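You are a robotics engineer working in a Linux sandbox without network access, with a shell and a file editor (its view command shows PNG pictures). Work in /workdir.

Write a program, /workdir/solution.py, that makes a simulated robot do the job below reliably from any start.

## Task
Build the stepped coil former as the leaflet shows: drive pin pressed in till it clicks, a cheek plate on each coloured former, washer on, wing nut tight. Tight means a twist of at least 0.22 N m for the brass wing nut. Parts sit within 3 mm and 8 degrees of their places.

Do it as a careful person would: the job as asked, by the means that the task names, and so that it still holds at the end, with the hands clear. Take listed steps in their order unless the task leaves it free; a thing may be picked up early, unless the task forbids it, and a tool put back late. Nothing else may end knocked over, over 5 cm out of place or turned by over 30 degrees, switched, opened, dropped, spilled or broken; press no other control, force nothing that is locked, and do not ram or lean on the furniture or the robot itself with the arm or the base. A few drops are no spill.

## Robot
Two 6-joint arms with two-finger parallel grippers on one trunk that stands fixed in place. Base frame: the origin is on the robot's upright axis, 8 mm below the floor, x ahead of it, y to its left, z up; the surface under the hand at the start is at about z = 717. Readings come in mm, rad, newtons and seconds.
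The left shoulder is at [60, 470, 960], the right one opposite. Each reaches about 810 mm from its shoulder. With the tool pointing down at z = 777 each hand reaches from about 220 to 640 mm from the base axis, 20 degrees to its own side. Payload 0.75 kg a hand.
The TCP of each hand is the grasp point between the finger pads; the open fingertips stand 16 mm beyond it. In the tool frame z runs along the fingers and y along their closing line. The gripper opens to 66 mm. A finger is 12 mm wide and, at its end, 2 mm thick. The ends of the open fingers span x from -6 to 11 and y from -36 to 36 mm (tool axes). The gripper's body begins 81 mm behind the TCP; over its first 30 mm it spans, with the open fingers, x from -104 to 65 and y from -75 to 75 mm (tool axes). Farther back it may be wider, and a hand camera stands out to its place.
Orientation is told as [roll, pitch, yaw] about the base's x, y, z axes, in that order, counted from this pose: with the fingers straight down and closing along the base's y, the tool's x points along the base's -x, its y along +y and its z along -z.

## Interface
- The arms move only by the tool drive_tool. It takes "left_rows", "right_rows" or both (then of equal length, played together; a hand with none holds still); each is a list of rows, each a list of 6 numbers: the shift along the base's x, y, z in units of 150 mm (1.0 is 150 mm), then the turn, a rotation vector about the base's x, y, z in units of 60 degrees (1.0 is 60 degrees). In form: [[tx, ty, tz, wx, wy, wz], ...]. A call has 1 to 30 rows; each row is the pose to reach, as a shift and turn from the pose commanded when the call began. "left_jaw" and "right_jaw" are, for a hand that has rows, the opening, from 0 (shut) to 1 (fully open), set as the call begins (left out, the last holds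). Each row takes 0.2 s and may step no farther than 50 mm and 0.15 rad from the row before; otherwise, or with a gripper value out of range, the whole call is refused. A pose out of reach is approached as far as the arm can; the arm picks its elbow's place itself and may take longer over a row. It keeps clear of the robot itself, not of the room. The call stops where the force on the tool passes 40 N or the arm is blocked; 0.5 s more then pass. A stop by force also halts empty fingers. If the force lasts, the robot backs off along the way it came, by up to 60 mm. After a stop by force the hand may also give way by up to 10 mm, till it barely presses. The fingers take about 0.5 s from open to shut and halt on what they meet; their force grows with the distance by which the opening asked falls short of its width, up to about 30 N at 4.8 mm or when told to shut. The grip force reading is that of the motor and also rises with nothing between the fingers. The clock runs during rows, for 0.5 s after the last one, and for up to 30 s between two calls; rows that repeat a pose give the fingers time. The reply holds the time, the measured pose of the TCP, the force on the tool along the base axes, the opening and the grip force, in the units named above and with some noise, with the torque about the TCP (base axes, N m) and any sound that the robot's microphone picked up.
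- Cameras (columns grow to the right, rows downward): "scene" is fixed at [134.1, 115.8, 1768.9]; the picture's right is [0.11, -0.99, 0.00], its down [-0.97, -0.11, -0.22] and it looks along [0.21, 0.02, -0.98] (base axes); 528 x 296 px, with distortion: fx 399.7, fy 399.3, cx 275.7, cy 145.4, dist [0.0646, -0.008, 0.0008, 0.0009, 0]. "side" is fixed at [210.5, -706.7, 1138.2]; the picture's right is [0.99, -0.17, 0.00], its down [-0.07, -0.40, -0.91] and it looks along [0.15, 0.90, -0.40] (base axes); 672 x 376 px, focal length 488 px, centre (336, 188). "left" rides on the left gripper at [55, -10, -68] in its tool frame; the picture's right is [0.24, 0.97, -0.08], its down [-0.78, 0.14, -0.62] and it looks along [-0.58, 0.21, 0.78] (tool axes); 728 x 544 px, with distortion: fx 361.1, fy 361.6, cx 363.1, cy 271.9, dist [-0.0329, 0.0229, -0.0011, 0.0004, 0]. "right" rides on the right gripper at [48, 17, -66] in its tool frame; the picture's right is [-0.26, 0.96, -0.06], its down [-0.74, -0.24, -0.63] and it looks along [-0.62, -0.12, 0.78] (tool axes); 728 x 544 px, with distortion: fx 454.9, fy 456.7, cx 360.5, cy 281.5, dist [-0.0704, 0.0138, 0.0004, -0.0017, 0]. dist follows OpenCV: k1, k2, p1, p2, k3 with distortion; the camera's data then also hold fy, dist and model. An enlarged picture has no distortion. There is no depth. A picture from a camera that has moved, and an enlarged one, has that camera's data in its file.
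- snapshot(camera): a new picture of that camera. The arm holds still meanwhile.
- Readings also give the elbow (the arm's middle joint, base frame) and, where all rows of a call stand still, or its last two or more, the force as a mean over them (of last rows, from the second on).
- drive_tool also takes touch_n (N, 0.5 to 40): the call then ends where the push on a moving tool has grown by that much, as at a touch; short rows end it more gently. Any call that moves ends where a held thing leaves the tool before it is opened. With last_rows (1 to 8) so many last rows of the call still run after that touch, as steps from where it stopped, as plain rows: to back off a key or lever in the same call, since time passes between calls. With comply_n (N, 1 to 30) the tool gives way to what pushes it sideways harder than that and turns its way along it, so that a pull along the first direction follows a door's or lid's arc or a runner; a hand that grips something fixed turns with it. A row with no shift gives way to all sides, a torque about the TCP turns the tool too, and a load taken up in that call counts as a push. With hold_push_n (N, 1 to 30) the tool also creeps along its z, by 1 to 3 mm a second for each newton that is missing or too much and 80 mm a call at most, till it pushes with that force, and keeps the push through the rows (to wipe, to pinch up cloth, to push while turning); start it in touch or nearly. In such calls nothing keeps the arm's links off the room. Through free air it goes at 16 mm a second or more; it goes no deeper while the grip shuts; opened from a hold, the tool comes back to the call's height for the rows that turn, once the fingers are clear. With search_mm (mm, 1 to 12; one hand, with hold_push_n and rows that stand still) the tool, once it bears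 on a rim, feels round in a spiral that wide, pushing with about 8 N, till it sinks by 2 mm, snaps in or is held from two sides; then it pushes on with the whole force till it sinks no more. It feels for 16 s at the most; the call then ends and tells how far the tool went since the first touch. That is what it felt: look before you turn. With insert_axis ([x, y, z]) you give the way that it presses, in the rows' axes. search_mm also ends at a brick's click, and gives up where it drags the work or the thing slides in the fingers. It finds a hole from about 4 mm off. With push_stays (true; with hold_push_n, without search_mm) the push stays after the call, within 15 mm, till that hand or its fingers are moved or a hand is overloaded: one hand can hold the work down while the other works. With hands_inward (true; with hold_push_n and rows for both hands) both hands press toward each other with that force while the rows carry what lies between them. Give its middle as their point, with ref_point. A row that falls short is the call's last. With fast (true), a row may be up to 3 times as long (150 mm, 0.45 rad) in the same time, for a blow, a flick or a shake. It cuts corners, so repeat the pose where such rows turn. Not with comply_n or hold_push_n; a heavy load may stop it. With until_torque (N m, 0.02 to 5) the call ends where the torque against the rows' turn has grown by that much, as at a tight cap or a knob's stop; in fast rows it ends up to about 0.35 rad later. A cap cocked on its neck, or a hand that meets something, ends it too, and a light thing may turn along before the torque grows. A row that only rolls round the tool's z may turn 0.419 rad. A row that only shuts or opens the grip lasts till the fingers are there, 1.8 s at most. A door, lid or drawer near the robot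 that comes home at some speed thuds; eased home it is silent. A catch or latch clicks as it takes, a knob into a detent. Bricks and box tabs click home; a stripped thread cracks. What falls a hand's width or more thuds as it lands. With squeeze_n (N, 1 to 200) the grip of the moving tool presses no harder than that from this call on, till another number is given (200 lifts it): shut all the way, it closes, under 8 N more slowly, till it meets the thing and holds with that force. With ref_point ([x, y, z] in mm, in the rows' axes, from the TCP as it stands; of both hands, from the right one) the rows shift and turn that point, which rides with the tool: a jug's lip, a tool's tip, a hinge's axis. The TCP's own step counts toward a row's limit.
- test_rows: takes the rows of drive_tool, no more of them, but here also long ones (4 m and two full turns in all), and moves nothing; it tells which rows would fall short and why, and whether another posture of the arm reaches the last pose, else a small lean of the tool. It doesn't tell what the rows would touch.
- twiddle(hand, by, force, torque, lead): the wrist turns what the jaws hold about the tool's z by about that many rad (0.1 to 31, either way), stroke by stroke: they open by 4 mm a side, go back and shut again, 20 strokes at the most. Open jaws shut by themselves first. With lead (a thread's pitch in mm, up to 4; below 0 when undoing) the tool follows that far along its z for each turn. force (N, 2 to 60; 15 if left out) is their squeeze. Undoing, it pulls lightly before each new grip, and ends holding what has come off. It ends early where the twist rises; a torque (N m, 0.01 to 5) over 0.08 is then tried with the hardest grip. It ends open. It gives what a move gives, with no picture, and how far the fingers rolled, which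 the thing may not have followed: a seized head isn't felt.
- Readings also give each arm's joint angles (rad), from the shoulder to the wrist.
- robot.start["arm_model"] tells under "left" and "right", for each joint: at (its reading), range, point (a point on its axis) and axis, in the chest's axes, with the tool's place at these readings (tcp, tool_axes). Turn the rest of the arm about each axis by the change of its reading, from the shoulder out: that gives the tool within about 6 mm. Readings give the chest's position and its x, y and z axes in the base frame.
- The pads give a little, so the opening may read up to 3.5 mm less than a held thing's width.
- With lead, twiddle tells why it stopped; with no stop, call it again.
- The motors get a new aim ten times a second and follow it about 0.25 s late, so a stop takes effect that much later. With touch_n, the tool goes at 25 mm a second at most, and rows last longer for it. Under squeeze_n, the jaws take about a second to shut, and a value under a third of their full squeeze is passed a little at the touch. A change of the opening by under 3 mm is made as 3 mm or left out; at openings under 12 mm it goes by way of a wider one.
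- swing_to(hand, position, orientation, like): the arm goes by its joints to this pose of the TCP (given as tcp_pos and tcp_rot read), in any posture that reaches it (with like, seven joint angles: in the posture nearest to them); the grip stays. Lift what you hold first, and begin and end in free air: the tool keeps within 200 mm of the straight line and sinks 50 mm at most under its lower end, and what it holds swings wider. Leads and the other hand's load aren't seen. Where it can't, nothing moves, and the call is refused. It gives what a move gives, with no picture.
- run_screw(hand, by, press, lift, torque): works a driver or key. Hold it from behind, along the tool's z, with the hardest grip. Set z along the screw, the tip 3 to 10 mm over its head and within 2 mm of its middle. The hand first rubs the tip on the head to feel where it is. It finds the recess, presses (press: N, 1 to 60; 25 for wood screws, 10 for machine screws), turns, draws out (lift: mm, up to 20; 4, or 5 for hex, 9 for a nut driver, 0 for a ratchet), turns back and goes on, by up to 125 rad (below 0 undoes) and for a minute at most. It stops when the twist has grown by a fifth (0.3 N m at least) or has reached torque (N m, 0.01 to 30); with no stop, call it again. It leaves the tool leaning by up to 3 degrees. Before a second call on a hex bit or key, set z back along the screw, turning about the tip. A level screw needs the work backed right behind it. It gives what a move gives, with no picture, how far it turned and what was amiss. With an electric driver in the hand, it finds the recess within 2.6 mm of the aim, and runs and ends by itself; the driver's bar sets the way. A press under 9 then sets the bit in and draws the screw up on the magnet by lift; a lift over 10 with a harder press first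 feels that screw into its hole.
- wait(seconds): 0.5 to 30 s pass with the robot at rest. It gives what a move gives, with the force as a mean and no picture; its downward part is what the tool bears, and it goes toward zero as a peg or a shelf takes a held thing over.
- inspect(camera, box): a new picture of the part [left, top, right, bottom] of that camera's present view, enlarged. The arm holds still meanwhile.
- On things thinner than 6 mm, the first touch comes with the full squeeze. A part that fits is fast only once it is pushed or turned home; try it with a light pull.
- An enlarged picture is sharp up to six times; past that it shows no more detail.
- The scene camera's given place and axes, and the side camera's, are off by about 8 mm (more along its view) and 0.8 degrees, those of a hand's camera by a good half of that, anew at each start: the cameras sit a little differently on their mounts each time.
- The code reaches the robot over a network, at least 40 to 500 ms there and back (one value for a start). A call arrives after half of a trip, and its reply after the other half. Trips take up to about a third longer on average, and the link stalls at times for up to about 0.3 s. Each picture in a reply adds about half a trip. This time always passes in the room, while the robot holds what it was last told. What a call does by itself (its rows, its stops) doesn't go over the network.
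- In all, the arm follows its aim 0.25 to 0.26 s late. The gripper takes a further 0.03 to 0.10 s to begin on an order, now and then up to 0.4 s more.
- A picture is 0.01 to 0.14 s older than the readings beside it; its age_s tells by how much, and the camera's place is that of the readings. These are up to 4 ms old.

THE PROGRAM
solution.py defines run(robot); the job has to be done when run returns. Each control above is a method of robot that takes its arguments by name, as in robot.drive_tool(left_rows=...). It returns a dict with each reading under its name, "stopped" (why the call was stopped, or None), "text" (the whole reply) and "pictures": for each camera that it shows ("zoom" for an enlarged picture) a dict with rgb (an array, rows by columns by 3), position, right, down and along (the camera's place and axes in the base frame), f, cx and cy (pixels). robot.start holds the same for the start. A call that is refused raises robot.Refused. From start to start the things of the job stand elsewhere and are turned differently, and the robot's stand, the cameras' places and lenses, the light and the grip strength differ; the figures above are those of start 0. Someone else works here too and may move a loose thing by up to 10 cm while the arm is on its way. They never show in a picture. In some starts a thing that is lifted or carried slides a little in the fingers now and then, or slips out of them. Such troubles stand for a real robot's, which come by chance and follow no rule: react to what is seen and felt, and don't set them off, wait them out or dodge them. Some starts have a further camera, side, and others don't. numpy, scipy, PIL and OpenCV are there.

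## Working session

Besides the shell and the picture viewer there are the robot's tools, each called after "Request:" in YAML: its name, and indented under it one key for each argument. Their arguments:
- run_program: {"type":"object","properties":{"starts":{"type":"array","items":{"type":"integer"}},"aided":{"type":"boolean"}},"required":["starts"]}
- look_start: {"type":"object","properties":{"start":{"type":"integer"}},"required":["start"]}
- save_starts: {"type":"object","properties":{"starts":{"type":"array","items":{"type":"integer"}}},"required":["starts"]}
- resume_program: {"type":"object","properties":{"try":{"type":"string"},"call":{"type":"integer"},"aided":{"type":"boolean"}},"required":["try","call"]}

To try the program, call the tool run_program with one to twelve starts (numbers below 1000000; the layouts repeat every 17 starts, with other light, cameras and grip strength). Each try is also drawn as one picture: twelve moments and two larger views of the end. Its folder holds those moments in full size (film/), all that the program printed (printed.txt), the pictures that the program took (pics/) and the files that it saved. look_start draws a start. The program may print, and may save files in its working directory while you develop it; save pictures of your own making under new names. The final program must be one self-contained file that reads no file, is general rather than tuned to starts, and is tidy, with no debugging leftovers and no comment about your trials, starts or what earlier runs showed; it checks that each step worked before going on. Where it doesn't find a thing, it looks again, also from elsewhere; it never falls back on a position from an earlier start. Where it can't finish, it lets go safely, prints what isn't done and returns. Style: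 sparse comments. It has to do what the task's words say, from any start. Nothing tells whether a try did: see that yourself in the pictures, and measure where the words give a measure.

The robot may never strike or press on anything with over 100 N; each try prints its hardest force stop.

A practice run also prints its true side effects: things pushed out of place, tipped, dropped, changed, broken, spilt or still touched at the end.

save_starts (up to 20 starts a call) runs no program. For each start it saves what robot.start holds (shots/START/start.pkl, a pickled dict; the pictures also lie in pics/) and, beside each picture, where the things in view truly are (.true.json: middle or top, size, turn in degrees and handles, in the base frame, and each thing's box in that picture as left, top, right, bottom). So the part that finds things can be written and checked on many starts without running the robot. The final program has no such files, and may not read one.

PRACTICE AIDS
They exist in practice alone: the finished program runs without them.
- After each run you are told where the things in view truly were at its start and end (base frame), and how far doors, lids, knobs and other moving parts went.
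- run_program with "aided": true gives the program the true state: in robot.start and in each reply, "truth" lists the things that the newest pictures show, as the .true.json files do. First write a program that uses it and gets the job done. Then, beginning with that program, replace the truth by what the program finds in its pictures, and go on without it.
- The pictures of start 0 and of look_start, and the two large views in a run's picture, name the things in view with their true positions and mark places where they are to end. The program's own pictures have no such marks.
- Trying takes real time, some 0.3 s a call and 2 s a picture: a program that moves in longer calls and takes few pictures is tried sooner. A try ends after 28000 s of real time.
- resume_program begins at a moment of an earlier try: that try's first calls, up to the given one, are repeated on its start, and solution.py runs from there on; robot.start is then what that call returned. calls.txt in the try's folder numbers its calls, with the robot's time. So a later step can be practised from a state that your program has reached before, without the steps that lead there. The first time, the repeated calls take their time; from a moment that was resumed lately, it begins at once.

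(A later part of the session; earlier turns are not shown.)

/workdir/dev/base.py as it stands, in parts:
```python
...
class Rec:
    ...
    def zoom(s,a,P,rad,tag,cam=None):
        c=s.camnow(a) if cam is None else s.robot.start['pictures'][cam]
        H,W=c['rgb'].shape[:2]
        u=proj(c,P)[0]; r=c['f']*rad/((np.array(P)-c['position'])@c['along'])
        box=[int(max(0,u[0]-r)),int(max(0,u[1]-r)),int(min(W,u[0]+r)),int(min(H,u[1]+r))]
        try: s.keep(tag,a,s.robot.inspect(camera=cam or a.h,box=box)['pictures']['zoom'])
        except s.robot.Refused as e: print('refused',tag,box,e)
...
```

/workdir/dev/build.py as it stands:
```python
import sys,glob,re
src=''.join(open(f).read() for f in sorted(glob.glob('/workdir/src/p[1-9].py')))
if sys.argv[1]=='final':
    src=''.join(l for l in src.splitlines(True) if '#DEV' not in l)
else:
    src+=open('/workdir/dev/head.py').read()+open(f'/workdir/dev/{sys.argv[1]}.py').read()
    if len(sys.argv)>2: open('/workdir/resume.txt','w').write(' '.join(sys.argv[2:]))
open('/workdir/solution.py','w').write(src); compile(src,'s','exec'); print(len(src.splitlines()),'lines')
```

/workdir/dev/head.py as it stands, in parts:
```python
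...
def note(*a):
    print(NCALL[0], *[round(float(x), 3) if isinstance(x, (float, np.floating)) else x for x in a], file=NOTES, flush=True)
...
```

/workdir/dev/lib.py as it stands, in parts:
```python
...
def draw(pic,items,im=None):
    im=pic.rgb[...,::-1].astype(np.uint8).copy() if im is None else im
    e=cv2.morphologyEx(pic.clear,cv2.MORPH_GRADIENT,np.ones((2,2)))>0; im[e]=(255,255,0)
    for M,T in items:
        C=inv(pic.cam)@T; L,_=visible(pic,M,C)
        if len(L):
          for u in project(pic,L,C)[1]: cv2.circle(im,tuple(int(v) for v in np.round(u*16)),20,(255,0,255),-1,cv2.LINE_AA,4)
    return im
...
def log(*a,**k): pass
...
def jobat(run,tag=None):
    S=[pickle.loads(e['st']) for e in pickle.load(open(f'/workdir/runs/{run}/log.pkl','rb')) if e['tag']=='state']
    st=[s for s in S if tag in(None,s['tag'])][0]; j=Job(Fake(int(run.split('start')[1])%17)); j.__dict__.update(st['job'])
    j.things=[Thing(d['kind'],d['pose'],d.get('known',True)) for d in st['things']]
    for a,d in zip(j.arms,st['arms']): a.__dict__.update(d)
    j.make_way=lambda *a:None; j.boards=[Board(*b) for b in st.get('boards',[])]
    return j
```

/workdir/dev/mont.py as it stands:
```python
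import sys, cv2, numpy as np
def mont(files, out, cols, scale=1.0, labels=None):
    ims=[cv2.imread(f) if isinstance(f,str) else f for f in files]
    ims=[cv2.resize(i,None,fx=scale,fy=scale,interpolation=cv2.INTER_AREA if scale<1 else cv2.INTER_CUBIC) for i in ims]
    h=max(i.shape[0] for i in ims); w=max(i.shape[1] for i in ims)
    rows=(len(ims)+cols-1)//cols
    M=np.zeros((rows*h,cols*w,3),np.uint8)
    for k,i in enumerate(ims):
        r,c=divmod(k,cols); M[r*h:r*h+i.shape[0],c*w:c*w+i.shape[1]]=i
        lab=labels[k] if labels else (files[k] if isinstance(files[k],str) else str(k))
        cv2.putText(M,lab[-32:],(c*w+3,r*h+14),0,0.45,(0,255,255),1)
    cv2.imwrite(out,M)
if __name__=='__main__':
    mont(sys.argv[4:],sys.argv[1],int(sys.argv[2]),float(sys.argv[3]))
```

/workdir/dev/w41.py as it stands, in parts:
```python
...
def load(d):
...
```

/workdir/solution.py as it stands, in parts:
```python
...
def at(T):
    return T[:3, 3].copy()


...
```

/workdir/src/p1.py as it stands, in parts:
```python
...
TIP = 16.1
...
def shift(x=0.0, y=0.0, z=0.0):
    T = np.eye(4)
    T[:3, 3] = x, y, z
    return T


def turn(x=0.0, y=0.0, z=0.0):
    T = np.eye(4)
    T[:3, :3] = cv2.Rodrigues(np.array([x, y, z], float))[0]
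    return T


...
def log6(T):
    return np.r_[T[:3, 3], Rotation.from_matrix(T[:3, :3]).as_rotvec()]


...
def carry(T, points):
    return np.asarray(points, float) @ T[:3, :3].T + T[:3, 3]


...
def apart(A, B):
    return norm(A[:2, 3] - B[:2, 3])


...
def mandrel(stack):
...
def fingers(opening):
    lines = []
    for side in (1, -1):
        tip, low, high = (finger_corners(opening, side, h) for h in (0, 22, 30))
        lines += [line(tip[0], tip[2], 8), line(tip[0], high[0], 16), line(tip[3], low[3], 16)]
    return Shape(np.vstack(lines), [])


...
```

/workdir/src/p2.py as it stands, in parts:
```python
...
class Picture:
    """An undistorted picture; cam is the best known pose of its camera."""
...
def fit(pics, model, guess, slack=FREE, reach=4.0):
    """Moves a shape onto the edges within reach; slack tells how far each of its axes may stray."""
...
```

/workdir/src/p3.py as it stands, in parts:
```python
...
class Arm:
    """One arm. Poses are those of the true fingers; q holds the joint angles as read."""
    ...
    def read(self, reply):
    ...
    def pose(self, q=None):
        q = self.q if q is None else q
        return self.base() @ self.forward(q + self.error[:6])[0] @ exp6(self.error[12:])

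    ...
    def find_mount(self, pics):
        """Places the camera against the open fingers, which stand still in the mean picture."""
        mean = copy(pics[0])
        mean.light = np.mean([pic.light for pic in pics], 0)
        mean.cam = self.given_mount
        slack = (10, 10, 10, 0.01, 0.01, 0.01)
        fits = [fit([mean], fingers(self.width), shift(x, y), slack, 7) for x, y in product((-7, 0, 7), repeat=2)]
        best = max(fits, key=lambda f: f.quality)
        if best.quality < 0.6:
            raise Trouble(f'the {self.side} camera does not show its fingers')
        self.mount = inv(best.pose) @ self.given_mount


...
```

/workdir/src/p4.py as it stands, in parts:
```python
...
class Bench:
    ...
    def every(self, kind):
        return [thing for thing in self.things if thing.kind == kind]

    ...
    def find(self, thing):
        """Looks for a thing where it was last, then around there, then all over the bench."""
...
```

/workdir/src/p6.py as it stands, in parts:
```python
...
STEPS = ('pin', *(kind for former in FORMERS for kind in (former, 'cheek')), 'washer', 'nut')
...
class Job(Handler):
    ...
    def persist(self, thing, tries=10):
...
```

```bash
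cd /workdir && cp final_063.py solution.py; cat runs/067_start85/notes.txt | cut -c1-330
```

```text
23 cal 2 0.97
23 cal 4 0.97
23 cal 6 0.954
23 cal 9 0.953
23 cal 13 0.952
23 cal 14 0.952
23 cal 17 0.952
23 cal 21 0.954
23 cal 22 0.954
46 cal 26 0.954
46 cal 29 0.954
46 cal 31 0.955
46 cal 35 0.955
46 cal 40 0.954
46 cal 44 0.956
46 cal 46 0.954
46 cal 49 0.954
46 cal 51 0.953
46 cal 63 0.954
46 spot block [ 306.06 -157.55  747.89] [0.89, 0.89, 0.89, 0.89, 0.89, 0.89]
46 spot nut [ 249.88 -135.53  738.51] [0.84, 0.84, 0.84, 0.84, 0.84, 0.84]
46 spot pin [ 304.98 -174.06  816.89] [0.74, 0.5, 0.44, 0.41, 0.4, 0.4]
46 spot washer [246.18 317.12 739.21] [1.0, 1.0, 1.0, 1.0, 1.0, 1.0]
46 spot cheek [225.35 499.95 739.92] [0.84, 0.83, 0.83, 0.83, 0.83, 0.83]
46 table 719.32 [('blue', [382.0, 18.0, 738.0], True), ('white', [279.0, 24.0, 738.0], True), ('yellow', [305.0, -228.0, 731.0], True), ('green', [309.0, -108.0, 739.0], True), ('red', [363.0, -97.0, 738.0], True), ('mandrel', [370.0, 134.0, 748.0], True), ('cheek', [370.0, 327.0, 740.0], True), ('cheek', [239.0, 408.0, 741.0], 
46 CHECKPOINT survey t 118.6 cpu 143.556
46 table 719.32 scale 0.954
46 left error [ -13.75   -3.77   -0.62   29.49   16.12  -25.36  -69.81  995.85 1658.25   -0.86    2.78    0.9   -14.18  -68.65  440.88   -0.48    1.45    1.38] mount [-1.77  8.37  9.42 -0.01  0.   -0.01]
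46 right error [    3.36     0.92     3.07    15.54   -12.25    63.58    69.81  -995.85 -1658.26     5.71    -3.16    -3.22 -2719.63  1831.42  5761.31    -8.96    -9.79     4.7 ] mount [-0.95 -1.8   3.5   0.    0.   -0.02]
46 blue True [381.88  17.79 738.47] 37.656
46 white True [278.86  23.67 738.38] 28.958
46 yellow True [ 305.3  -228.43  731.09] 34.6
46 green True [ 308.56 -107.87  738.53] 118.757
46 red True [362.65 -96.82 738.45] 141.886
46 mandrel True [369.91 133.67 747.75] 21.812
46 cheek True [369.51 327.36 740.25] 4.691
46 cheek True [238.83 407.61 740.58] 4.717
46 cheek True [354.57 508.33 740.26] 4.773
46 cheek True [362.02 417.77 740.31] 4.682
46 block True [ 306.06 -157.55  747.89] 87.984
46 nut True [ 249.88 -135.53  738.51] 75.192
46 pin True [ 304.98 -174.06  816.89] -1.26
46 washer True [246.18 317.12 739.21] 11.717
46 cheek True [225.35 499.95 739.92] 11.498
47   send right 27 None {} tip [ 306.66 -459.14  968.45] w 66.0 F [0.1, 0.3, -3.3] g 0.0 None
48   send right 6 None {} tip [ 310.54 -489.54  973.8 ] w 66.0 F [-2.0, 0.8, -1.4] g 0.0 None
49 REFUSED [ 249.29 -126.94  739.14] fall short: row 6 (row 6: the arm would meet the robot's body; short by 7.0 mm and 0.0 rad; no clear posture reaches the last pose from here; it does 
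50 REFUSED [ 247.98 -132.42  742.19] fall short: row 6 (row 6: the arm would meet the robot's body; short by 8.0 mm and 0.0 rad; no clear posture reaches the last pose from here; it does 
51 plan nut 4.3 right tilt 0.5 33.072 2 10
52 REFUSED [ 254.58 -132.26  751.33] fall short: row 6 (row 6: the arm would meet the robot's body; short by 3.0 mm and 0.0 rad; no clear posture reaches the last pose from here; it does 
53 plan nut 3.936 right tilt 0.5 33.072 1 10
54   send right 22 66.0 {} tip [ 252.68 -132.3   864.54] w 66.0 F [-4.2, -6.1, -0.8] g 0.1 None
55   send right 5 None {} tip [ 251.33 -131.99  799.04] w 66.0 F [0.2, 0.5, 1.2] g 0.0 None
55    settle [-0.47  0.19  0.32]
56 refresh nut 0.898 1.0 [ 0.32  0.34 -0.48 -0.01 -0.04 -0.27]
56    settle [ -0.12   0.52 -44.15]
57   send right 7 None {} tip [ 250.86 -131.66  755.62] w 66.0 F [0.7, 0.9, 3.3] g 0.1 None
58 refresh nut 0.891 1.0 [-0.02  0.18  0.49 -0.02 -0.09  0.04]
59   send right 3 33.072 {} tip [ 249.35 -134.1   753.89] w 32.9 F [-2.1, -3.7, 1.2] g 0.0 None
59    settle [ 1.84  2.8  -6.51]
60   send right 2 None {} tip [ 252.88 -128.29  748.61] w 32.9 F [-1.6, -3.4, 1.4] g 0.1 None
60    settle [-1.68 -3.   -1.23]
61   send right 2 None {} tip [ 251.45 -130.92  747.46] w 32.9 F [0.3, 0.4, 0.8] g 0.1 None
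61    settle [-0.25 -0.37 -0.08]
62   send right 6 None {} tip [ 252.15 -129.8   730.75] w 32.9 F [-2.6, -5.6, 1.7] g 0.0 None
62 at grip [0.9  1.4  1.44]
62    settle [-0.95 -1.5  -1.38]
63   send right 2 None {} tip [ 251.11 -132.13  729.79] w 32.9 F [-0.3, -0.8, 2.2] g 0.2 None
63    settle [ 0.09  0.84 -0.41]
64   send right 3 0 {'squeeze_n': 8} tip [ 250.14 -132.15  730.11] w 3.1 F [0.5, 1.4, 2.2] g 7.7 None
64 width 3.1 19.072
65   send right 4 None {} tip [ 250.36 -131.47  730.39] w 3.1 F [0.1, 2.0, -1.1] g 8.2 None
66   send right 3 0 {} tip [ 250.36 -131.47  730.39] w 3.1 F [-0.3, 1.6, -1.4] g 8.1 None
66 TROUBLE the fingers did not get the wing nut
69   send right 3 17.1 {} tip [ 250.62 -130.61  730.07] w 17.1 F [0.9, 1.9, -1.1] g 0.0 None
70   send right 27 None {} tip [ 251.09 -129.98  866.34] w 17.1 F [0.1, 0.5, -3.4] g 0.0 None
71   send right 3 None {} tip [ 250.31 -131.24  866.51] w 17.1 F [-2.4, -5.6, 0.7] g 0.1 None
72   send right 22 None {} tip [ 308.98 -489.17  975.1 ] w 17.1 F [0.0, 1.0, -2.1] g 0.0 None
72 END t 200.7 cpu 145.686
```

```bash
cd /workdir; cmp solution.py final_063.py && echo "solution = final_063"; cat dev/lib.py | head -60; python3 - <<'E'
import glob,pickle,numpy as np,sys
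sys.path.insert(0,'/workdir')
import final_063 as S
np.set_printoptions(precision=1,suppress=True,linewidth=200)
seen=set()
for f in sorted(glob.glob('runs/0[3-6]*/log.pkl'),reverse=True):
    s=f.split('start')[1].split('/')[0]
    if s in seen: continue
    try:
        L=pickle.load(open(f,'rb')); st=[pickle.loads(e['st']) for e in L if e['tag']=='state'][:1]
    except Exception as e: continue
    if not st or st[0]['tag']!='survey': continue
    seen.add(s)
    print(f.split('/')[1].ljust(14),*[f"tool {a['error'][12:15]} mount {S.at(a['mount'])-S.at(a['given_mount'])}".ljust(56) for a in st[0]['arms']])
E
```

```text
solution = final_063
import sys,pickle,glob,time,os
for f in sorted(glob.glob('/workdir/src/p[1-9].py')): exec(compile(open(f).read(),f,'exec'))
from mont import mont
np.set_printoptions(precision=2,suppress=True,linewidth=200)
def draw(pic,items,im=None):
    im=pic.rgb[...,::-1].astype(np.uint8).copy() if im is None else im
    e=cv2.morphologyEx(pic.clear,cv2.MORPH_GRADIENT,np.ones((2,2)))>0; im[e]=(255,255,0)
    for M,T in items:
        C=inv(pic.cam)@T; L,_=visible(pic,M,C)
        if len(L):
          for u in project(pic,L,C)[1]: cv2.circle(im,tuple(int(v) for v in np.round(u*16)),20,(255,0,255),-1,cv2.LINE_AA,4)
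    return im
KIND={'mandrel':'mandrel','brown':'cheek','wide':'washer','drive':'pin','brass':'nut',**{k:k for k in FORMERS}}
def truth(tr,s=0.96):
    out=[]
    for t in tr:
        k=KIND.get(t['name'].split()[0])
        if k:
            z=t['foot_top_z'][0]+SIZES[k][3]*s if k in('mandrel','nut') else t['centre'][2]+SIZES[k][3]*s/2
            out.append((k,shift(*t['centre'][:2],z)@turn(z=np.radians(t['yaw'])),t.get('tilt')))
    return out
def tscale(tr):
    v=[t['size'][0]/130 for t in tr if t['name'].startswith('mandrel')]+[t['size'][0]/100 for t in tr if t['name'].startswith('brown')][:1]+[t['size'][0]/SIZES[t['name'].split()[0]][0] for t in tr if t['name'].endswith('former')]
    return float(np.mean(v))
def note(*a): print(*a)
def log(*a,**k): pass
def show(*a): pass
import json
def runpics(run):
    """(entry, Picture) for the shown pictures of a run, matched by content."""
    E=[e for e in pickle.load(open(f'/workdir/runs/{run}/log.pkl','rb')) if e['tag']=='show']
    fs=sorted(glob.glob(f'/workdir/runs/{run}/pics/*zoom.png')); th=np.array([cv2.resize(cv2.imread(f),(48,36),interpolation=cv2.INTER_AREA) for f in fs],float); out=[]
    for e in E:
        t=cv2.resize(cv2.imdecode(e['jpg'],1),(48,36),interpolation=cv2.INTER_AREA); f=fs[np.argmin(np.median(np.abs(th-t),(1,2,3))+0.1*np.abs(th-t).mean((1,2,3)))]
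        d=json.load(open(f[:-3]+'json')); d['rgb']=cv2.imread(f)[...,::-1]; p=Picture(d); p.cam=e['cam']; p.file=f
        if 'clear' in e: p.clear=cv2.imdecode(e['clear'],0)
        out.append((e,p))
    return out
class Fake:
    def __init__(s,k): s.start=pickle.load(open(f'/workdir/shots/{k}/start.pkl','rb'))
    def test_rows(s,**k): return {'text':''}
def jobat(run,tag=None):
    S=[pickle.loads(e['st']) for e in pickle.load(open(f'/workdir/runs/{run}/log.pkl','rb')) if e['tag']=='state']
    st=[s for s in S if tag in(None,s['tag'])][0]; j=Job(Fake(int(run.split('start')[1])%17)); j.__dict__.update(st['job'])
    j.things=[Thing(d['kind'],d['pose'],d.get('known',True)) for d in st['things']]
    for a,d in zip(j.arms,st['arms']): a.__dict__.update(d)
    j.make_way=lambda *a:None; j.boards=[Board(*b) for b in st.get('boards',[])]
    return j
067_start85    tool [-0.  -0.1  0.4] mount [-12.5   1.8   1.5]          tool [-2.7  1.8  5.8] mount [-0.1 -0.9  4. ]            
064_start91    tool [ 0.1  0.  -0.1] mount [-1.2 -0.5  2.2]             tool [ 0.  -0.2  0. ] mount [ 2.3 -0.2 -2.2]            
059_start86    tool [-0.  -0.1  0. ] mount [-6.5  0.4  9.7]             tool [-0.   0.3  0.6] mount [-1.7 -2.2 -0.2]            
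059_start33    tool [ 0.3 -0.3  0.3] mount [ 1.   0.7 -1. ]             tool [-0.1 -0.3 -0.2] mount [-1.9 -2.   0.4]            
059_start30    tool [-0.  -0.   0.3] mount [ 0.2 -2.5 -1.9]             tool [-0.1  0.1  0.5] mount [-6.2 -1.2  5.8]            
059_start27    tool [ 0.1 -0.2  0.3] mount [-0.9  3.5  2.1]             tool [-0.1 -0.2  0.5] mount [-2.2  3.9  2.6]            
059_start26    tool [-0.3 -0.1  0.1] mount [ 3.7 -3.3 -5.5]             tool [-0.3  0.   0.2] mount [3.7 3.  2.5]               
059_start2     tool [-0.5 -0.1  0.4] mount [-4.6  6.9  1.7]             tool [-0.  -0.2  0.1] mount [ 0.3  3.  -1.4]            
058_start66    tool [0.3 0.2 0.1] mount [-0.5 -1.4  6.9]                tool [ 0.3 -0.1  0. ] mount [-3.8  3.9 -3.3]            
058_start65    tool [ 0.3 -0.3 -0.3] mount [ 3.   1.4 -1.1]             tool [ 0.3 -0.   0.2] mount [-6.  -3.9  1.8]            
058_start47    tool [-0.3  0.3 -0. ] mount [-9.1  2.1  5.2]             tool [-0.2  0.   0.3] mount [-4.4 -6.  -0.9]            
058_start44    tool [-0.5 -0.   0.4] mount [ 6.3 -2.6 -6.2]             tool [-0.1 -0.4 -0.1] mount [  9.   -0.  -13.6]         
058_start103   tool [-0.   0.   0.1] mount [-0.3  5.  -6. ]             tool [-0.1  0.4  0.2] mount [-1.7  2.5  0.7]            
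049_start8     tool [-0.2  0.2 -0.3] mount [-0.5  2.2  5.4]             tool [ 0.2 -0.2  0.3] mount [-0.3  2.1 -3.1]            
049_start5     tool [-0.2  0.2  0.1] mount [-2.6 -2.4 -0.4]             tool [-0.  -0.2 -0.3] mount [-1.7 -6.4 -1.8]            
049_start3     tool [0.2 0.2 0. ] mount [ 5.5 -3.6  0.1]                tool [ 0.2 -0.1  0.4] mount [ 3.3  0.2 -3.6]            
049_start14    tool [ 0.3 -0.3 -0.2] mount [-3.3  3.4  6.8]             tool [-0.1  0.1 -0.1] mount [ 3.7  3.4 -0.6]            
049_start12    tool [-0.1  0.1 -0.3] mount [-0.5 -2.8 -1.7]             tool [-0.3 -0.2  0.1] mount [ 9.3  2.5 -2.5]            
049_start1     tool [-0.2 -0.1  0.1] mount [ 7.7 -3.4 -7.4]             tool [-0.1  0.1  0.1] mount [ -0.1   0.8 -10.8]         
045_start31    tool [ 0.1 -0.6 -0.3] mount [1.  0.8 3.5]                tool [-0.1  0.2  0.2] mount [-3.8 -2.6  3.7]            
045_start28    tool [0.2 0.2 0.2] mount [-5.5  4.7  3.7]                tool [ 0.  -0.2  0.5] mount [ 2.4  3.8 -1.7]            
045_start25    tool [ 0.  -0.3  0.2] mount [-4.4  1.4  9.6]             tool [ 0.2 -0.1 -0. ] mount [-7.5 -3.8  6.7]            
045_start24    tool [-0.1 -0.3 -0. ] mount [ 4.8 -0.2 -8.9]             tool [-0.1  0.1  0. ] mount [ 5.5 -0.  -4.1]            
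045_start23    tool [-0.2 -0.1 -0.3] mount [2.6 3.9 2.7]                tool [-0.1 -0.1  0.4] mount [-1.8  0.2  5.1]            
044_start34    tool [0.3 0.1 0.2] mount [-2.1  7.3  0.6]                tool [-0.  -0.1  0.6] mount [-1.1 -0.3 -1.8]            
044_start32    tool [-0.2 -0.1 -0.3] mount [ 2.5  0.7 -3.8]             tool [-0.1 -0.1  0.1] mount [-7.5  3.7  0.3]            
044_start29    tool [-0.1  0.3 -0.2] mount [-1.2 -2.7 -1.2]             tool [-0.1  0.1  0.1] mount [ 0.8  0.2 -8.6]            
038_start69    tool [-0.1 -0.4 -0.1] mount [  3.5  -2.8 -14.3]          tool [0.1 0.1 0.1] mount [ 2.7  0.2 -3.7]               
038_start36    tool [-0.2 -0.1  0.6] mount [ 3.8  0.3 -2. ]             tool [ 0.1 -0.3  0.8] mount [-4.9 -4.8  2.3]            
038_start22    tool [-0.4 -0.1  0.7] mount [-4.7 -1.2  8. ]             tool [-0.  -0.5  0.1] mount [-4.5 -0.4  2.7]            
038_start21    tool [-0.  -0.5  0.2] mount [-2.1  2.9  1.6]             tool [ 0.1 -0.  -0.2] mount [ 4.1  5.1 -3.6]            
038_start20    tool [0.1 0.1 0.2] mount [ 4.8 -1.5 -3.8]                tool [-0.3 -0.2  0.1] mount [-9.8  0.   6.3]            
037_start9     tool [-0.1 -0.  -0.1] mount [-4.1  2.9 10.9]             tool [ 0.1 -0.1  0.8] mount [ 2.  -2.3  6.4]            
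037_start7     tool [-1.   2.2  2.9] mount [-5.3 -2.4  8.9]             tool [0.1 0.1 0.2] mount [-0.7 -0.3  0.4]               
037_start11    tool [ 0.4 -0.1 -0.3] mount [ 0.3 -1.5  0.8]             tool [-0.2 -0.2  0.2] mount [ 3.1 -1.7 -6.2]            
036_start52    tool [0.1 0.  0.2] mount [ 0.5  0.7 -0.1]                tool [ 0.  -0.1  0.2] mount [-9.7  1.8  3.5]            
036_start49    tool [-0.1  0.1 -0.4] mount [-0.1  4.2  4.3]             tool [-0.1  0.3 -0.5] mount [-4.4  7.4  4.7]            
036_start48    tool [ 0.3  0.  -0.2] mount [-6.  -0.1 -0.7]             tool [-0.5 -0.3  0.7] mount [-4.1  0.5  1.2]            
036_start35    tool [ 0.2 -0.1  0.5] mount [3.1 3.3 1.1]                tool [-0.3  0.1  0.1] mount [-1.3 -5.1 -2.9]            
035_start46    tool [-0.  -0.3 -0.4] mount [-10.7  -0.6   9. ]          tool [ 0.  -0.1  0. ] mount [-3.3  0.6 -2.4]            
035_start45    tool [ 0.1 -0.5  0.2] mount [  6.3  -1.  -10.7]          tool [-0.  -0.4  0.4] mount [-9.6 -3.3  3. ]            
035_start43    tool [ 0.1 -0.3  0.5] mount [ 1.5 -1.3 -5.4]             tool [ 0.1 -0.1  0.2] mount [-2.3  1.5 -2.1]            
035_start38    tool [ 0.  -0.1  0.3] mount [ 1.1  4.  -5.8]             tool [-0.5  0.   0.6] mount [-2.  -1.6 -0.7]            
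032_start6     tool [-0.  -0.2 -0.1] mount [-0.5  1.4  2.3]             tool [-0.2  0.4  0.2] mount [3.1 1.7 3.4]               
032_start41    tool [ 0.5 -0.   0.2] mount [-3.1  3.6  0.1]             tool [-0.  -0.2  0.2] mount [-2.4  1.2 -6.2]            
031_start16    tool [-0.1 -0.1  0.4] mount [ 0.4 -0.7  6.9]             tool [ 0.  -0.1 -0.1] mount [ 3.4 -2.9 -1.4]            
031_start0     tool [-0.2 -0.2 -0.2] mount [ 3.6 -3.9 -5.1]             tool [-0.3 -0.5  0.5] mount [ 5.9 -4.4 -9.5]            
```

```bash
cd /workdir && cat > dev/y1.py <<'E'
from lib import *
def survey_pics(run):
    fs=sorted(glob.glob(f'/workdir/runs/{run}/pics/*zoom.png'),key=lambda f:int(os.path.basename(f).split('_')[0]))
    out=[]
    for f in fs[:20]:
        d=json.load(open(f[:-3]+'json')); d['rgb']=cv2.imread(f)[...,::-1]; p=Picture(d); p.file=f; out.append(p)
    return [[p for p in out if (p.f==out[0].f)==k][:10] for k in (True,False)]
if __name__=='__main__':
    ims=[];labs=[]
    for run,k in (('067_start85',1),('037_start7',0)):
        j=jobat(run); a=j.arms[k]; pics=survey_pics(run)[k]; print(run,len(pics))
        mean=copy(pics[0]); mean.light=np.mean([p.light for p in pics],0); mean.cam=a.given_mount
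        mean.rgb=np.clip(mean.light**(1/2.2)*255*1.8,0,255)
        slack=(10,10,10,.01,.01,.01)
        fits=[fit([mean],fingers(66),shift(x,y),slack,7) for x,y in product((-7,0,7),repeat=2)]
        for f in fits: print('  ',round(f.quality,2),round(f.shown,2),log6(f.pose)*[1,1,1,57,57,57])
        best=max(fits,key=lambda f:f.quality)
        g=a.given_mount@inv(shift(*a.error[12:15])@a.mount)
        f=fit([mean],fingers(66),g,(3,3,3,.01,.01,.01),3); print('  from kin',round(f.quality,2),log6(g)*[1,1,1,57,57,57],log6(f.pose)*[1,1,1,57,57,57])
        ims+=[draw(mean,[(fingers(66),best.pose)]),draw(mean,[(fingers(66),f.pose)])]; labs+=[run+' best',run+' kin']
    mont(ims,'/workdir/v/mountfit.png',2,1.2,labs)
E
cd dev && python3 y1.py
```

```text
067_start85 10
   0.51 1.0 [-0.69 -5.5  -5.21  0.23  0.14  0.31]
   0.51 1.0 [-1.19  0.24 -3.25 -0.03  0.07  0.09]
   0.38 1.0 [-10.07   5.08  12.4   -0.03   0.03  -0.02]
   0.51 1.0 [-0.61 -5.5  -5.25  0.23  0.11  0.2 ]
   0.72 1.0 [ 0.    0.26 -4.15 -0.46 -0.32  1.25]
   0.2 1.0 [ 0.84  6.45  2.18 -0.02 -0.01 -0.06]
   0.2 1.0 [ 7.72 -7.91  3.21  0.23 -0.03 -0.14]
   0.39 1.0 [ 5.99 -2.36  1.6  -0.03  0.18 -0.55]
   0.22 1.0 [ 9.81  5.93 -3.26  0.15 -0.09 -0.31]
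  from kin 1.0 [ 2.79 -1.56 -9.89 -0.46 -0.32  1.25] [  3.44  -1.75 -12.7    0.01   0.12  -0.28]
037_start7 10
   0.44 1.0 [-11.9   -9.54  14.43  -0.06  -0.05   0.07]
   0.19 1.0 [-1.73  0.82  0.14  0.13  0.08 -0.16]
   0.45 1.0 [-3.08  7.89 -0.77  0.07  0.05 -0.04]
   0.5 1.0 [-0.19 -3.83  0.35 -0.01 -0.41 -0.21]
   0.76 1.0 [ 4.44  2.05 -9.44 -0.63 -0.55  1.23]
   0.52 1.0 [-1.61  7.4   2.   -0.06 -0.24  0.19]
   0.22 1.0 [10.76 -3.78 -4.4  -0.   -0.1   0.01]
   0.36 1.0 [ 9.06 -0.04  3.96 -0.03 -0.13 -0.23]
   0.24 1.0 [ 7.44  8.18 -0.   -0.08  0.02  0.11]
  from kin 1.0 [  5.52  -0.15 -12.34  -0.63  -0.55   1.23] [  5.98  -0.08 -13.98   0.15  -0.34   0.59]
```

View /workdir/v/mountfit.png

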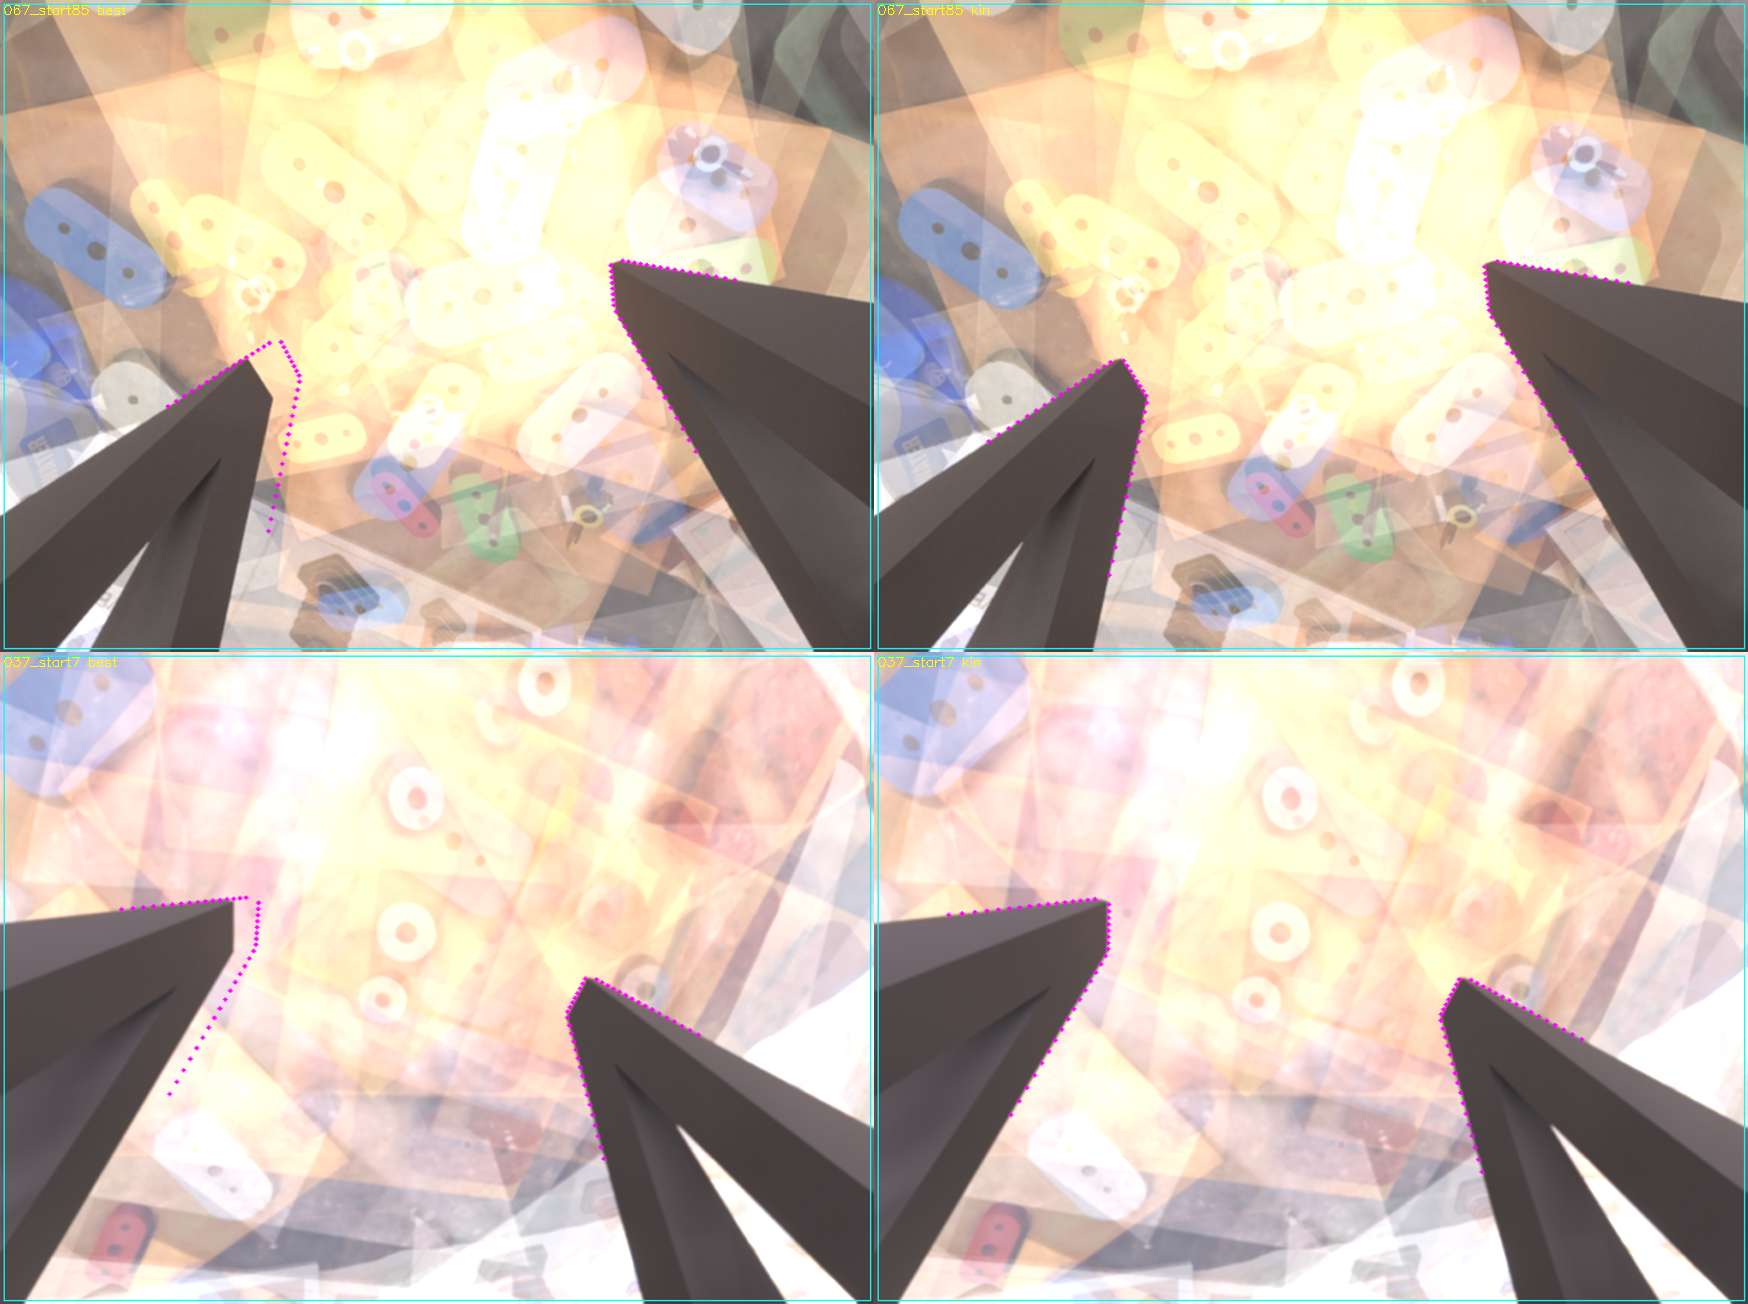

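```bash
cd /workdir && python3 - <<'E'
p='src/p3.py'; s=open(p).read()
old="""        slack = (10, 10, 10, 0.01, 0.01, 0.01)
        fits = [fit([mean], fingers(self.width), shift(x, y), slack, 7) for x, y in product((-7, 0, 7), repeat=2)]
        best = max(fits, key=lambda f: f.quality)
"""
new="""        model, slack = fingers(self.width), (10, 10, 10, 0.01, 0.01, 0.01)
        offsets = product((-6, 0, 6), (-6, 0, 6), (-20, -10, 0, 10, 20))
        fits = [fit([mean], model, shift(*mean.cam[:3, :3] @ offset), slack, 7) for offset in offsets]
        best = fit([mean], model, shift(*at(max(fits, key=lambda f: f.quality).pose)), slack, 4)
"""
assert old in s; open(p,'w').write(s.replace(old,new))
E
cat > dev/y2.py <<'E'
from y1 import *
sys.path.insert(0,'/workdir'); import final_063 as OLD
rng=np.random.default_rng(int(sys.argv[1])); seen=set(); R=[]
runs=[]
for f in sorted(glob.glob('/workdir/runs/0[3-6]*/log.pkl'),reverse=True):
    run=f.split('/')[-2]; s=run.split('start')[1]
    if s in seen: continue
    try: j=jobat(run,'survey')
    except Exception: continue
    seen.add(s); runs.append((run,j))
for run,j in runs[int(sys.argv[1])::2]:
    for a,pics in zip(j.arms,survey_pics(run)):
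        if len(pics)<6: continue
        a.width=66; old=a.mount.copy(); t=time.time(); a.find_mount(pics); dt=time.time()-t; true=a.mount.copy(); given=a.given_mount.copy()
        d=norm(carry(old@inv(true),[0,0,TIP])-[0,0,TIP]); res=[]
        for k in range(3):
            e=rng.normal(size=3)*[4.5,4.5,11]
            a.given_mount=given.copy(); a.given_mount[:3,3]=at(true)+true[:3,:3]@e; r=[]
            for fn in (OLD.Arm.find_mount,Arm.find_mount):
                try: fn(a,pics); r.append(norm(carry(a.mount@inv(true),[0,0,TIP])-[0,0,TIP]))
                except Exception: r.append(99)
            res.append(r)
            if r[1]>0.5: print('   BAD',run,a.side,e,r)
        R+=res
        if d>0.15: print(run,a.side,'changed by',round(d,2),'time',round(dt,1),flush=True)
R=np.array(R); print(len(R),'cases; wrong old/new',(R>1).sum(0),'max new',R[:,1].max())
E
cd dev && (OMP_NUM_THREADS=1 python3 y2.py 0 > /tmp/y2_0.txt 2>&1 & OMP_NUM_THREADS=1 python3 y2.py 1 > /tmp/y2_1.txt 2>&1; wait); cat /tmp/y2_0.txt /tmp/y2_1.txt
```

```text
067_start85 right changed by 9.53 time 0.7
058_start47 right changed by 0.16 time 0.7
049_start5 left changed by 0.15 time 0.8
049_start5 right changed by 0.16 time 0.9
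045_start28 right changed by 0.17 time 0.8
045_start24 left changed by 0.17 time 0.8
045_start24 right changed by 0.17 time 0.8
   BAD 037_start9 right [-16.98   1.17  -0.28] [99, 99]
036_start35 left changed by 0.16 time 0.8
036_start35 right changed by 0.16 time 0.6
035_start45 left changed by 0.17 time 0.8
032_start41 right changed by 0.16 time 0.8
031_start0 left changed by 0.17 time 0.6
031_start0 right changed by 0.17 time 0.7
144 cases; wrong old/new [14  1] max new 99.0
064_start91 right changed by 0.17 time 0.8
   BAD 059_start33 left [-12.2   -8.5   -1.92] [99, 99]
059_start2 left changed by 0.16 time 0.8
059_start2 right changed by 0.16 time 0.8
058_start44 left changed by 0.16 time 0.7
058_start44 right changed by 0.17 time 0.8
049_start8 right changed by 0.16 time 0.6
038_start69 left changed by 0.19 time 0.7
038_start69 right changed by 0.17 time 0.6
038_start22 left changed by 0.15 time 0.7
   BAD 038_start20 left [13.95 -3.14 -8.03] [np.float64(0.0017269172789744437), np.float64(8.772276270783701)]
037_start7 left changed by 5.36 time 0.7
036_start48 left changed by 0.15 time 0.7
036_start48 right changed by 0.15 time 0.8
035_start43 left changed by 0.16 time 0.8
035_start43 right changed by 0.15 time 0.7
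032_start6 left changed by 0.16 time 0.7
032_start6 right changed by 0.16 time 0.7
031_start16 right changed by 0.16 time 0.8
138 cases; wrong old/new [14  2] max new 99.0
```

```bash
cd /workdir; cmp solution.py final_063.py && echo "solution = final_063"; python3 - <<'E'
p='src/p3.py'; s=open(p).read()
old="product((-6, 0, 6), (-6, 0, 6), (-20, -10, 0, 10, 20))"
new="product(range(-12, 13, 6), range(-12, 13, 6), range(-20, 21, 10))"
assert old in s or new in s; open(p,'w').write(s.replace(old,new))
E
sed -i 's/if d>0.15/if d>0.3/' dev/y2.py
cd dev && (OMP_NUM_THREADS=1 timeout 560 python3 y2.py 0 > /tmp/y2_0.txt 2>&1 & OMP_NUM_THREADS=1 timeout 560 python3 y2.py 1 > /tmp/y2_1.txt 2>&1; wait); cat /tmp/y2_0.txt /tmp/y2_1.txt
```

```text
solution = final_063
067_start85 right changed by 9.53 time 1.9
144 cases; wrong old/new [14  0] max new 0.0014019858836250019
037_start7 left changed by 5.36 time 2.0
138 cases; wrong old/new [14  0] max new 0.0011075035793515844
```

```bash
cd /workdir && cat > dev/e22.py <<'E'
def main(j):
    for a in j.arms: a.lead = np.zeros(6); a.heard = 'click'
    j.stack = STEPS[:8]
    cheeks = sorted(j.every('cheek'), key=lambda t: apart(t.pose, shift(357, 507)))
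    j.things = [t for t in j.things if t.kind in ('mandrel', 'red', 'washer', 'nut', 'block') or t in cheeks[:2]]
    j.mandrel.pose = shift(305, 130, j.mandrel.pose[2, 3]) @ turn(z=0.7); j.mandrel.known = False
    t = cheeks[1]; t.pose = shift(280, 190, 740); t.known = False
    j.find(j.mandrel); j.find(t)
    send = Arm.send
    def spy(self, rows, opening=None, **o):
        r = send(self, rows, opening, **o); s = self.side
        note('  send', s, len(rows), opening, o, 'tip', carry(self.pose(), [0, 0, TIP]), 'w', self.width, 'F', r[s + '_force'], 'g', r[s + '_grasp_force'], r['stopped'])
        return r
    Arm.send = spy
    note('cheek', t.pose, 'in mandrel', inv(j.mandrel.pose) @ t.pose, 'table', j.table)
    j.persist(t, 3); note('DONE'); print('DONE')
_run = run
def run(robot):
    _run(robot)
    raise RuntimeError('end of measurement; this build does not do the job')
E
python3 dev/build.py e22 067_start85 46; sed -n '538,543p' runs/066_start85/calls.txt
```

```text
2029 lines
538 1212.9 s inspect
539 1216.5 s drive_tool
540 1221.1 s drive_tool
541 1224.9 s drive_tool
542 1225.2 s inspect
543 1228.9 s drive_tool
```

Request:
resume_program:
  try: "066_start85"
  call: 541
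  aided: true

```text
start 85: the program crashed; ended at 1417 s after 86 calls; force stops 3, the hardest at 50 N; side effects: the hand isn't clear of former cheek4; picture: runs/068_start85/film.png
truly, at the start (base frame, mm): mandrel foot middle [371.0, 133.0, 777.0], turned 21.0 degrees; white former middle [279.0, 23.0, 731.0], turned -151.0 degrees; brown cheek plate middle [357.0, 507.0, 737.0], turned 4.0 degrees; blue former middle [382.0, 17.0, 731.0], turned -143.0 degrees; brown cheek plate middle [364.0, 417.0, 737.0], turned 4.0 degrees; green former middle [308.0, -109.0, 731.0], turned -61.0 degrees; brown cheek plate middle [371.0, 326.0, 737.0], turned 4.0 degrees; yellow former middle [305.0, -230.0, 723.0], turned -146.0 degrees; brown cheek plate middle [228.0, 499.0, 737.0], turned 12.0 degrees; red former middle [362.0, -98.0, 731.0], turned 142.0 degrees; brown cheek plate middle [241.0, 407.0, 737.0], turned -176.0 degrees; wide washer middle [248.0, 317.0, 736.0], turned 92.0 degrees; drive pin middle [305.0, -175.0, 770.0], turned 123.0 degrees; brass wing nut middle [249.0, -136.0, 736.0], turned 75.0 degrees; former board middle [337.0, -76.0, 732.0], turned -92.0 degrees; cheek board middle [303.0, 412.0, 726.0], turned -86.0 degrees
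truly, at the end (base frame, mm): mandrel foot middle [305.0, 130.0, 777.0], turned 40.0 degrees; white former middle [305.0, 130.0, 752.0], turned -140.0 degrees; brown cheek plate middle [357.0, 507.0, 737.0], turned 4.0 degrees; blue former middle [304.0, 130.0, 767.0], turned -140.0 degrees; brown cheek plate middle [305.0, 131.0, 790.0], turned -140.0 degrees; green former middle [304.0, 130.0, 782.0], turned 40.0 degrees; brown cheek plate middle [304.0, 130.0, 759.0], turned -140.0 degrees; yellow former middle [304.0, 130.0, 797.0], turned 40.0 degrees; brown cheek plate middle [274.0, 196.0, 728.0], turned 45.0 degrees; red former middle [362.0, -98.0, 731.0], turned 142.0 degrees; brown cheek plate middle [304.0, 130.0, 775.0], turned -140.0 degrees; wide washer middle [248.0, 317.0, 736.0], turned 92.0 degrees; drive pin middle [319.0, 142.0, 778.0], turned 13.0 degrees; brass wing nut middle [249.0, -136.0, 736.0], turned 75.0 degrees; cheek board middle [303.0, 412.0, 726.0], turned -86.0 degrees; former board middle [337.0, -76.0, 732.0], turned -92.0 degrees
ote('DONE'); print('DONE')
    ~~~~~~~~~^^^^^^
  File "solution.py", line 1519, in persist
    return self.install(thing)
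           ~~~~~~~~~~~~^^^^^^^
  File "solution.py", line 1549, in install
    self.fetch(thing)
    ~~~~~~~~~~^^^^^^^
  File "solution.py", line 1697, in fetch
    self.take(thing, plan)
    ~~~~~~~~~^^^^^^^^^^^^^
  File "solution.py", line 1311, in take
    self.grasp(thing, plan)
    ~~~~~~~~~~^^^^^^^^^^^^^
  File "solution.py", line 1308, in grasp
    raise Trouble(f'the fingers did not get the {NAMES[kind]}')
<run_path>.Trouble: the fingers did not get the cheek plate

Traceback (most recent call last):
  File "solution.py", line 2029, in run
    raise RuntimeError('end of measurement; this build does not do the job')
RuntimeError: end of measurement; this build does not do the job
```

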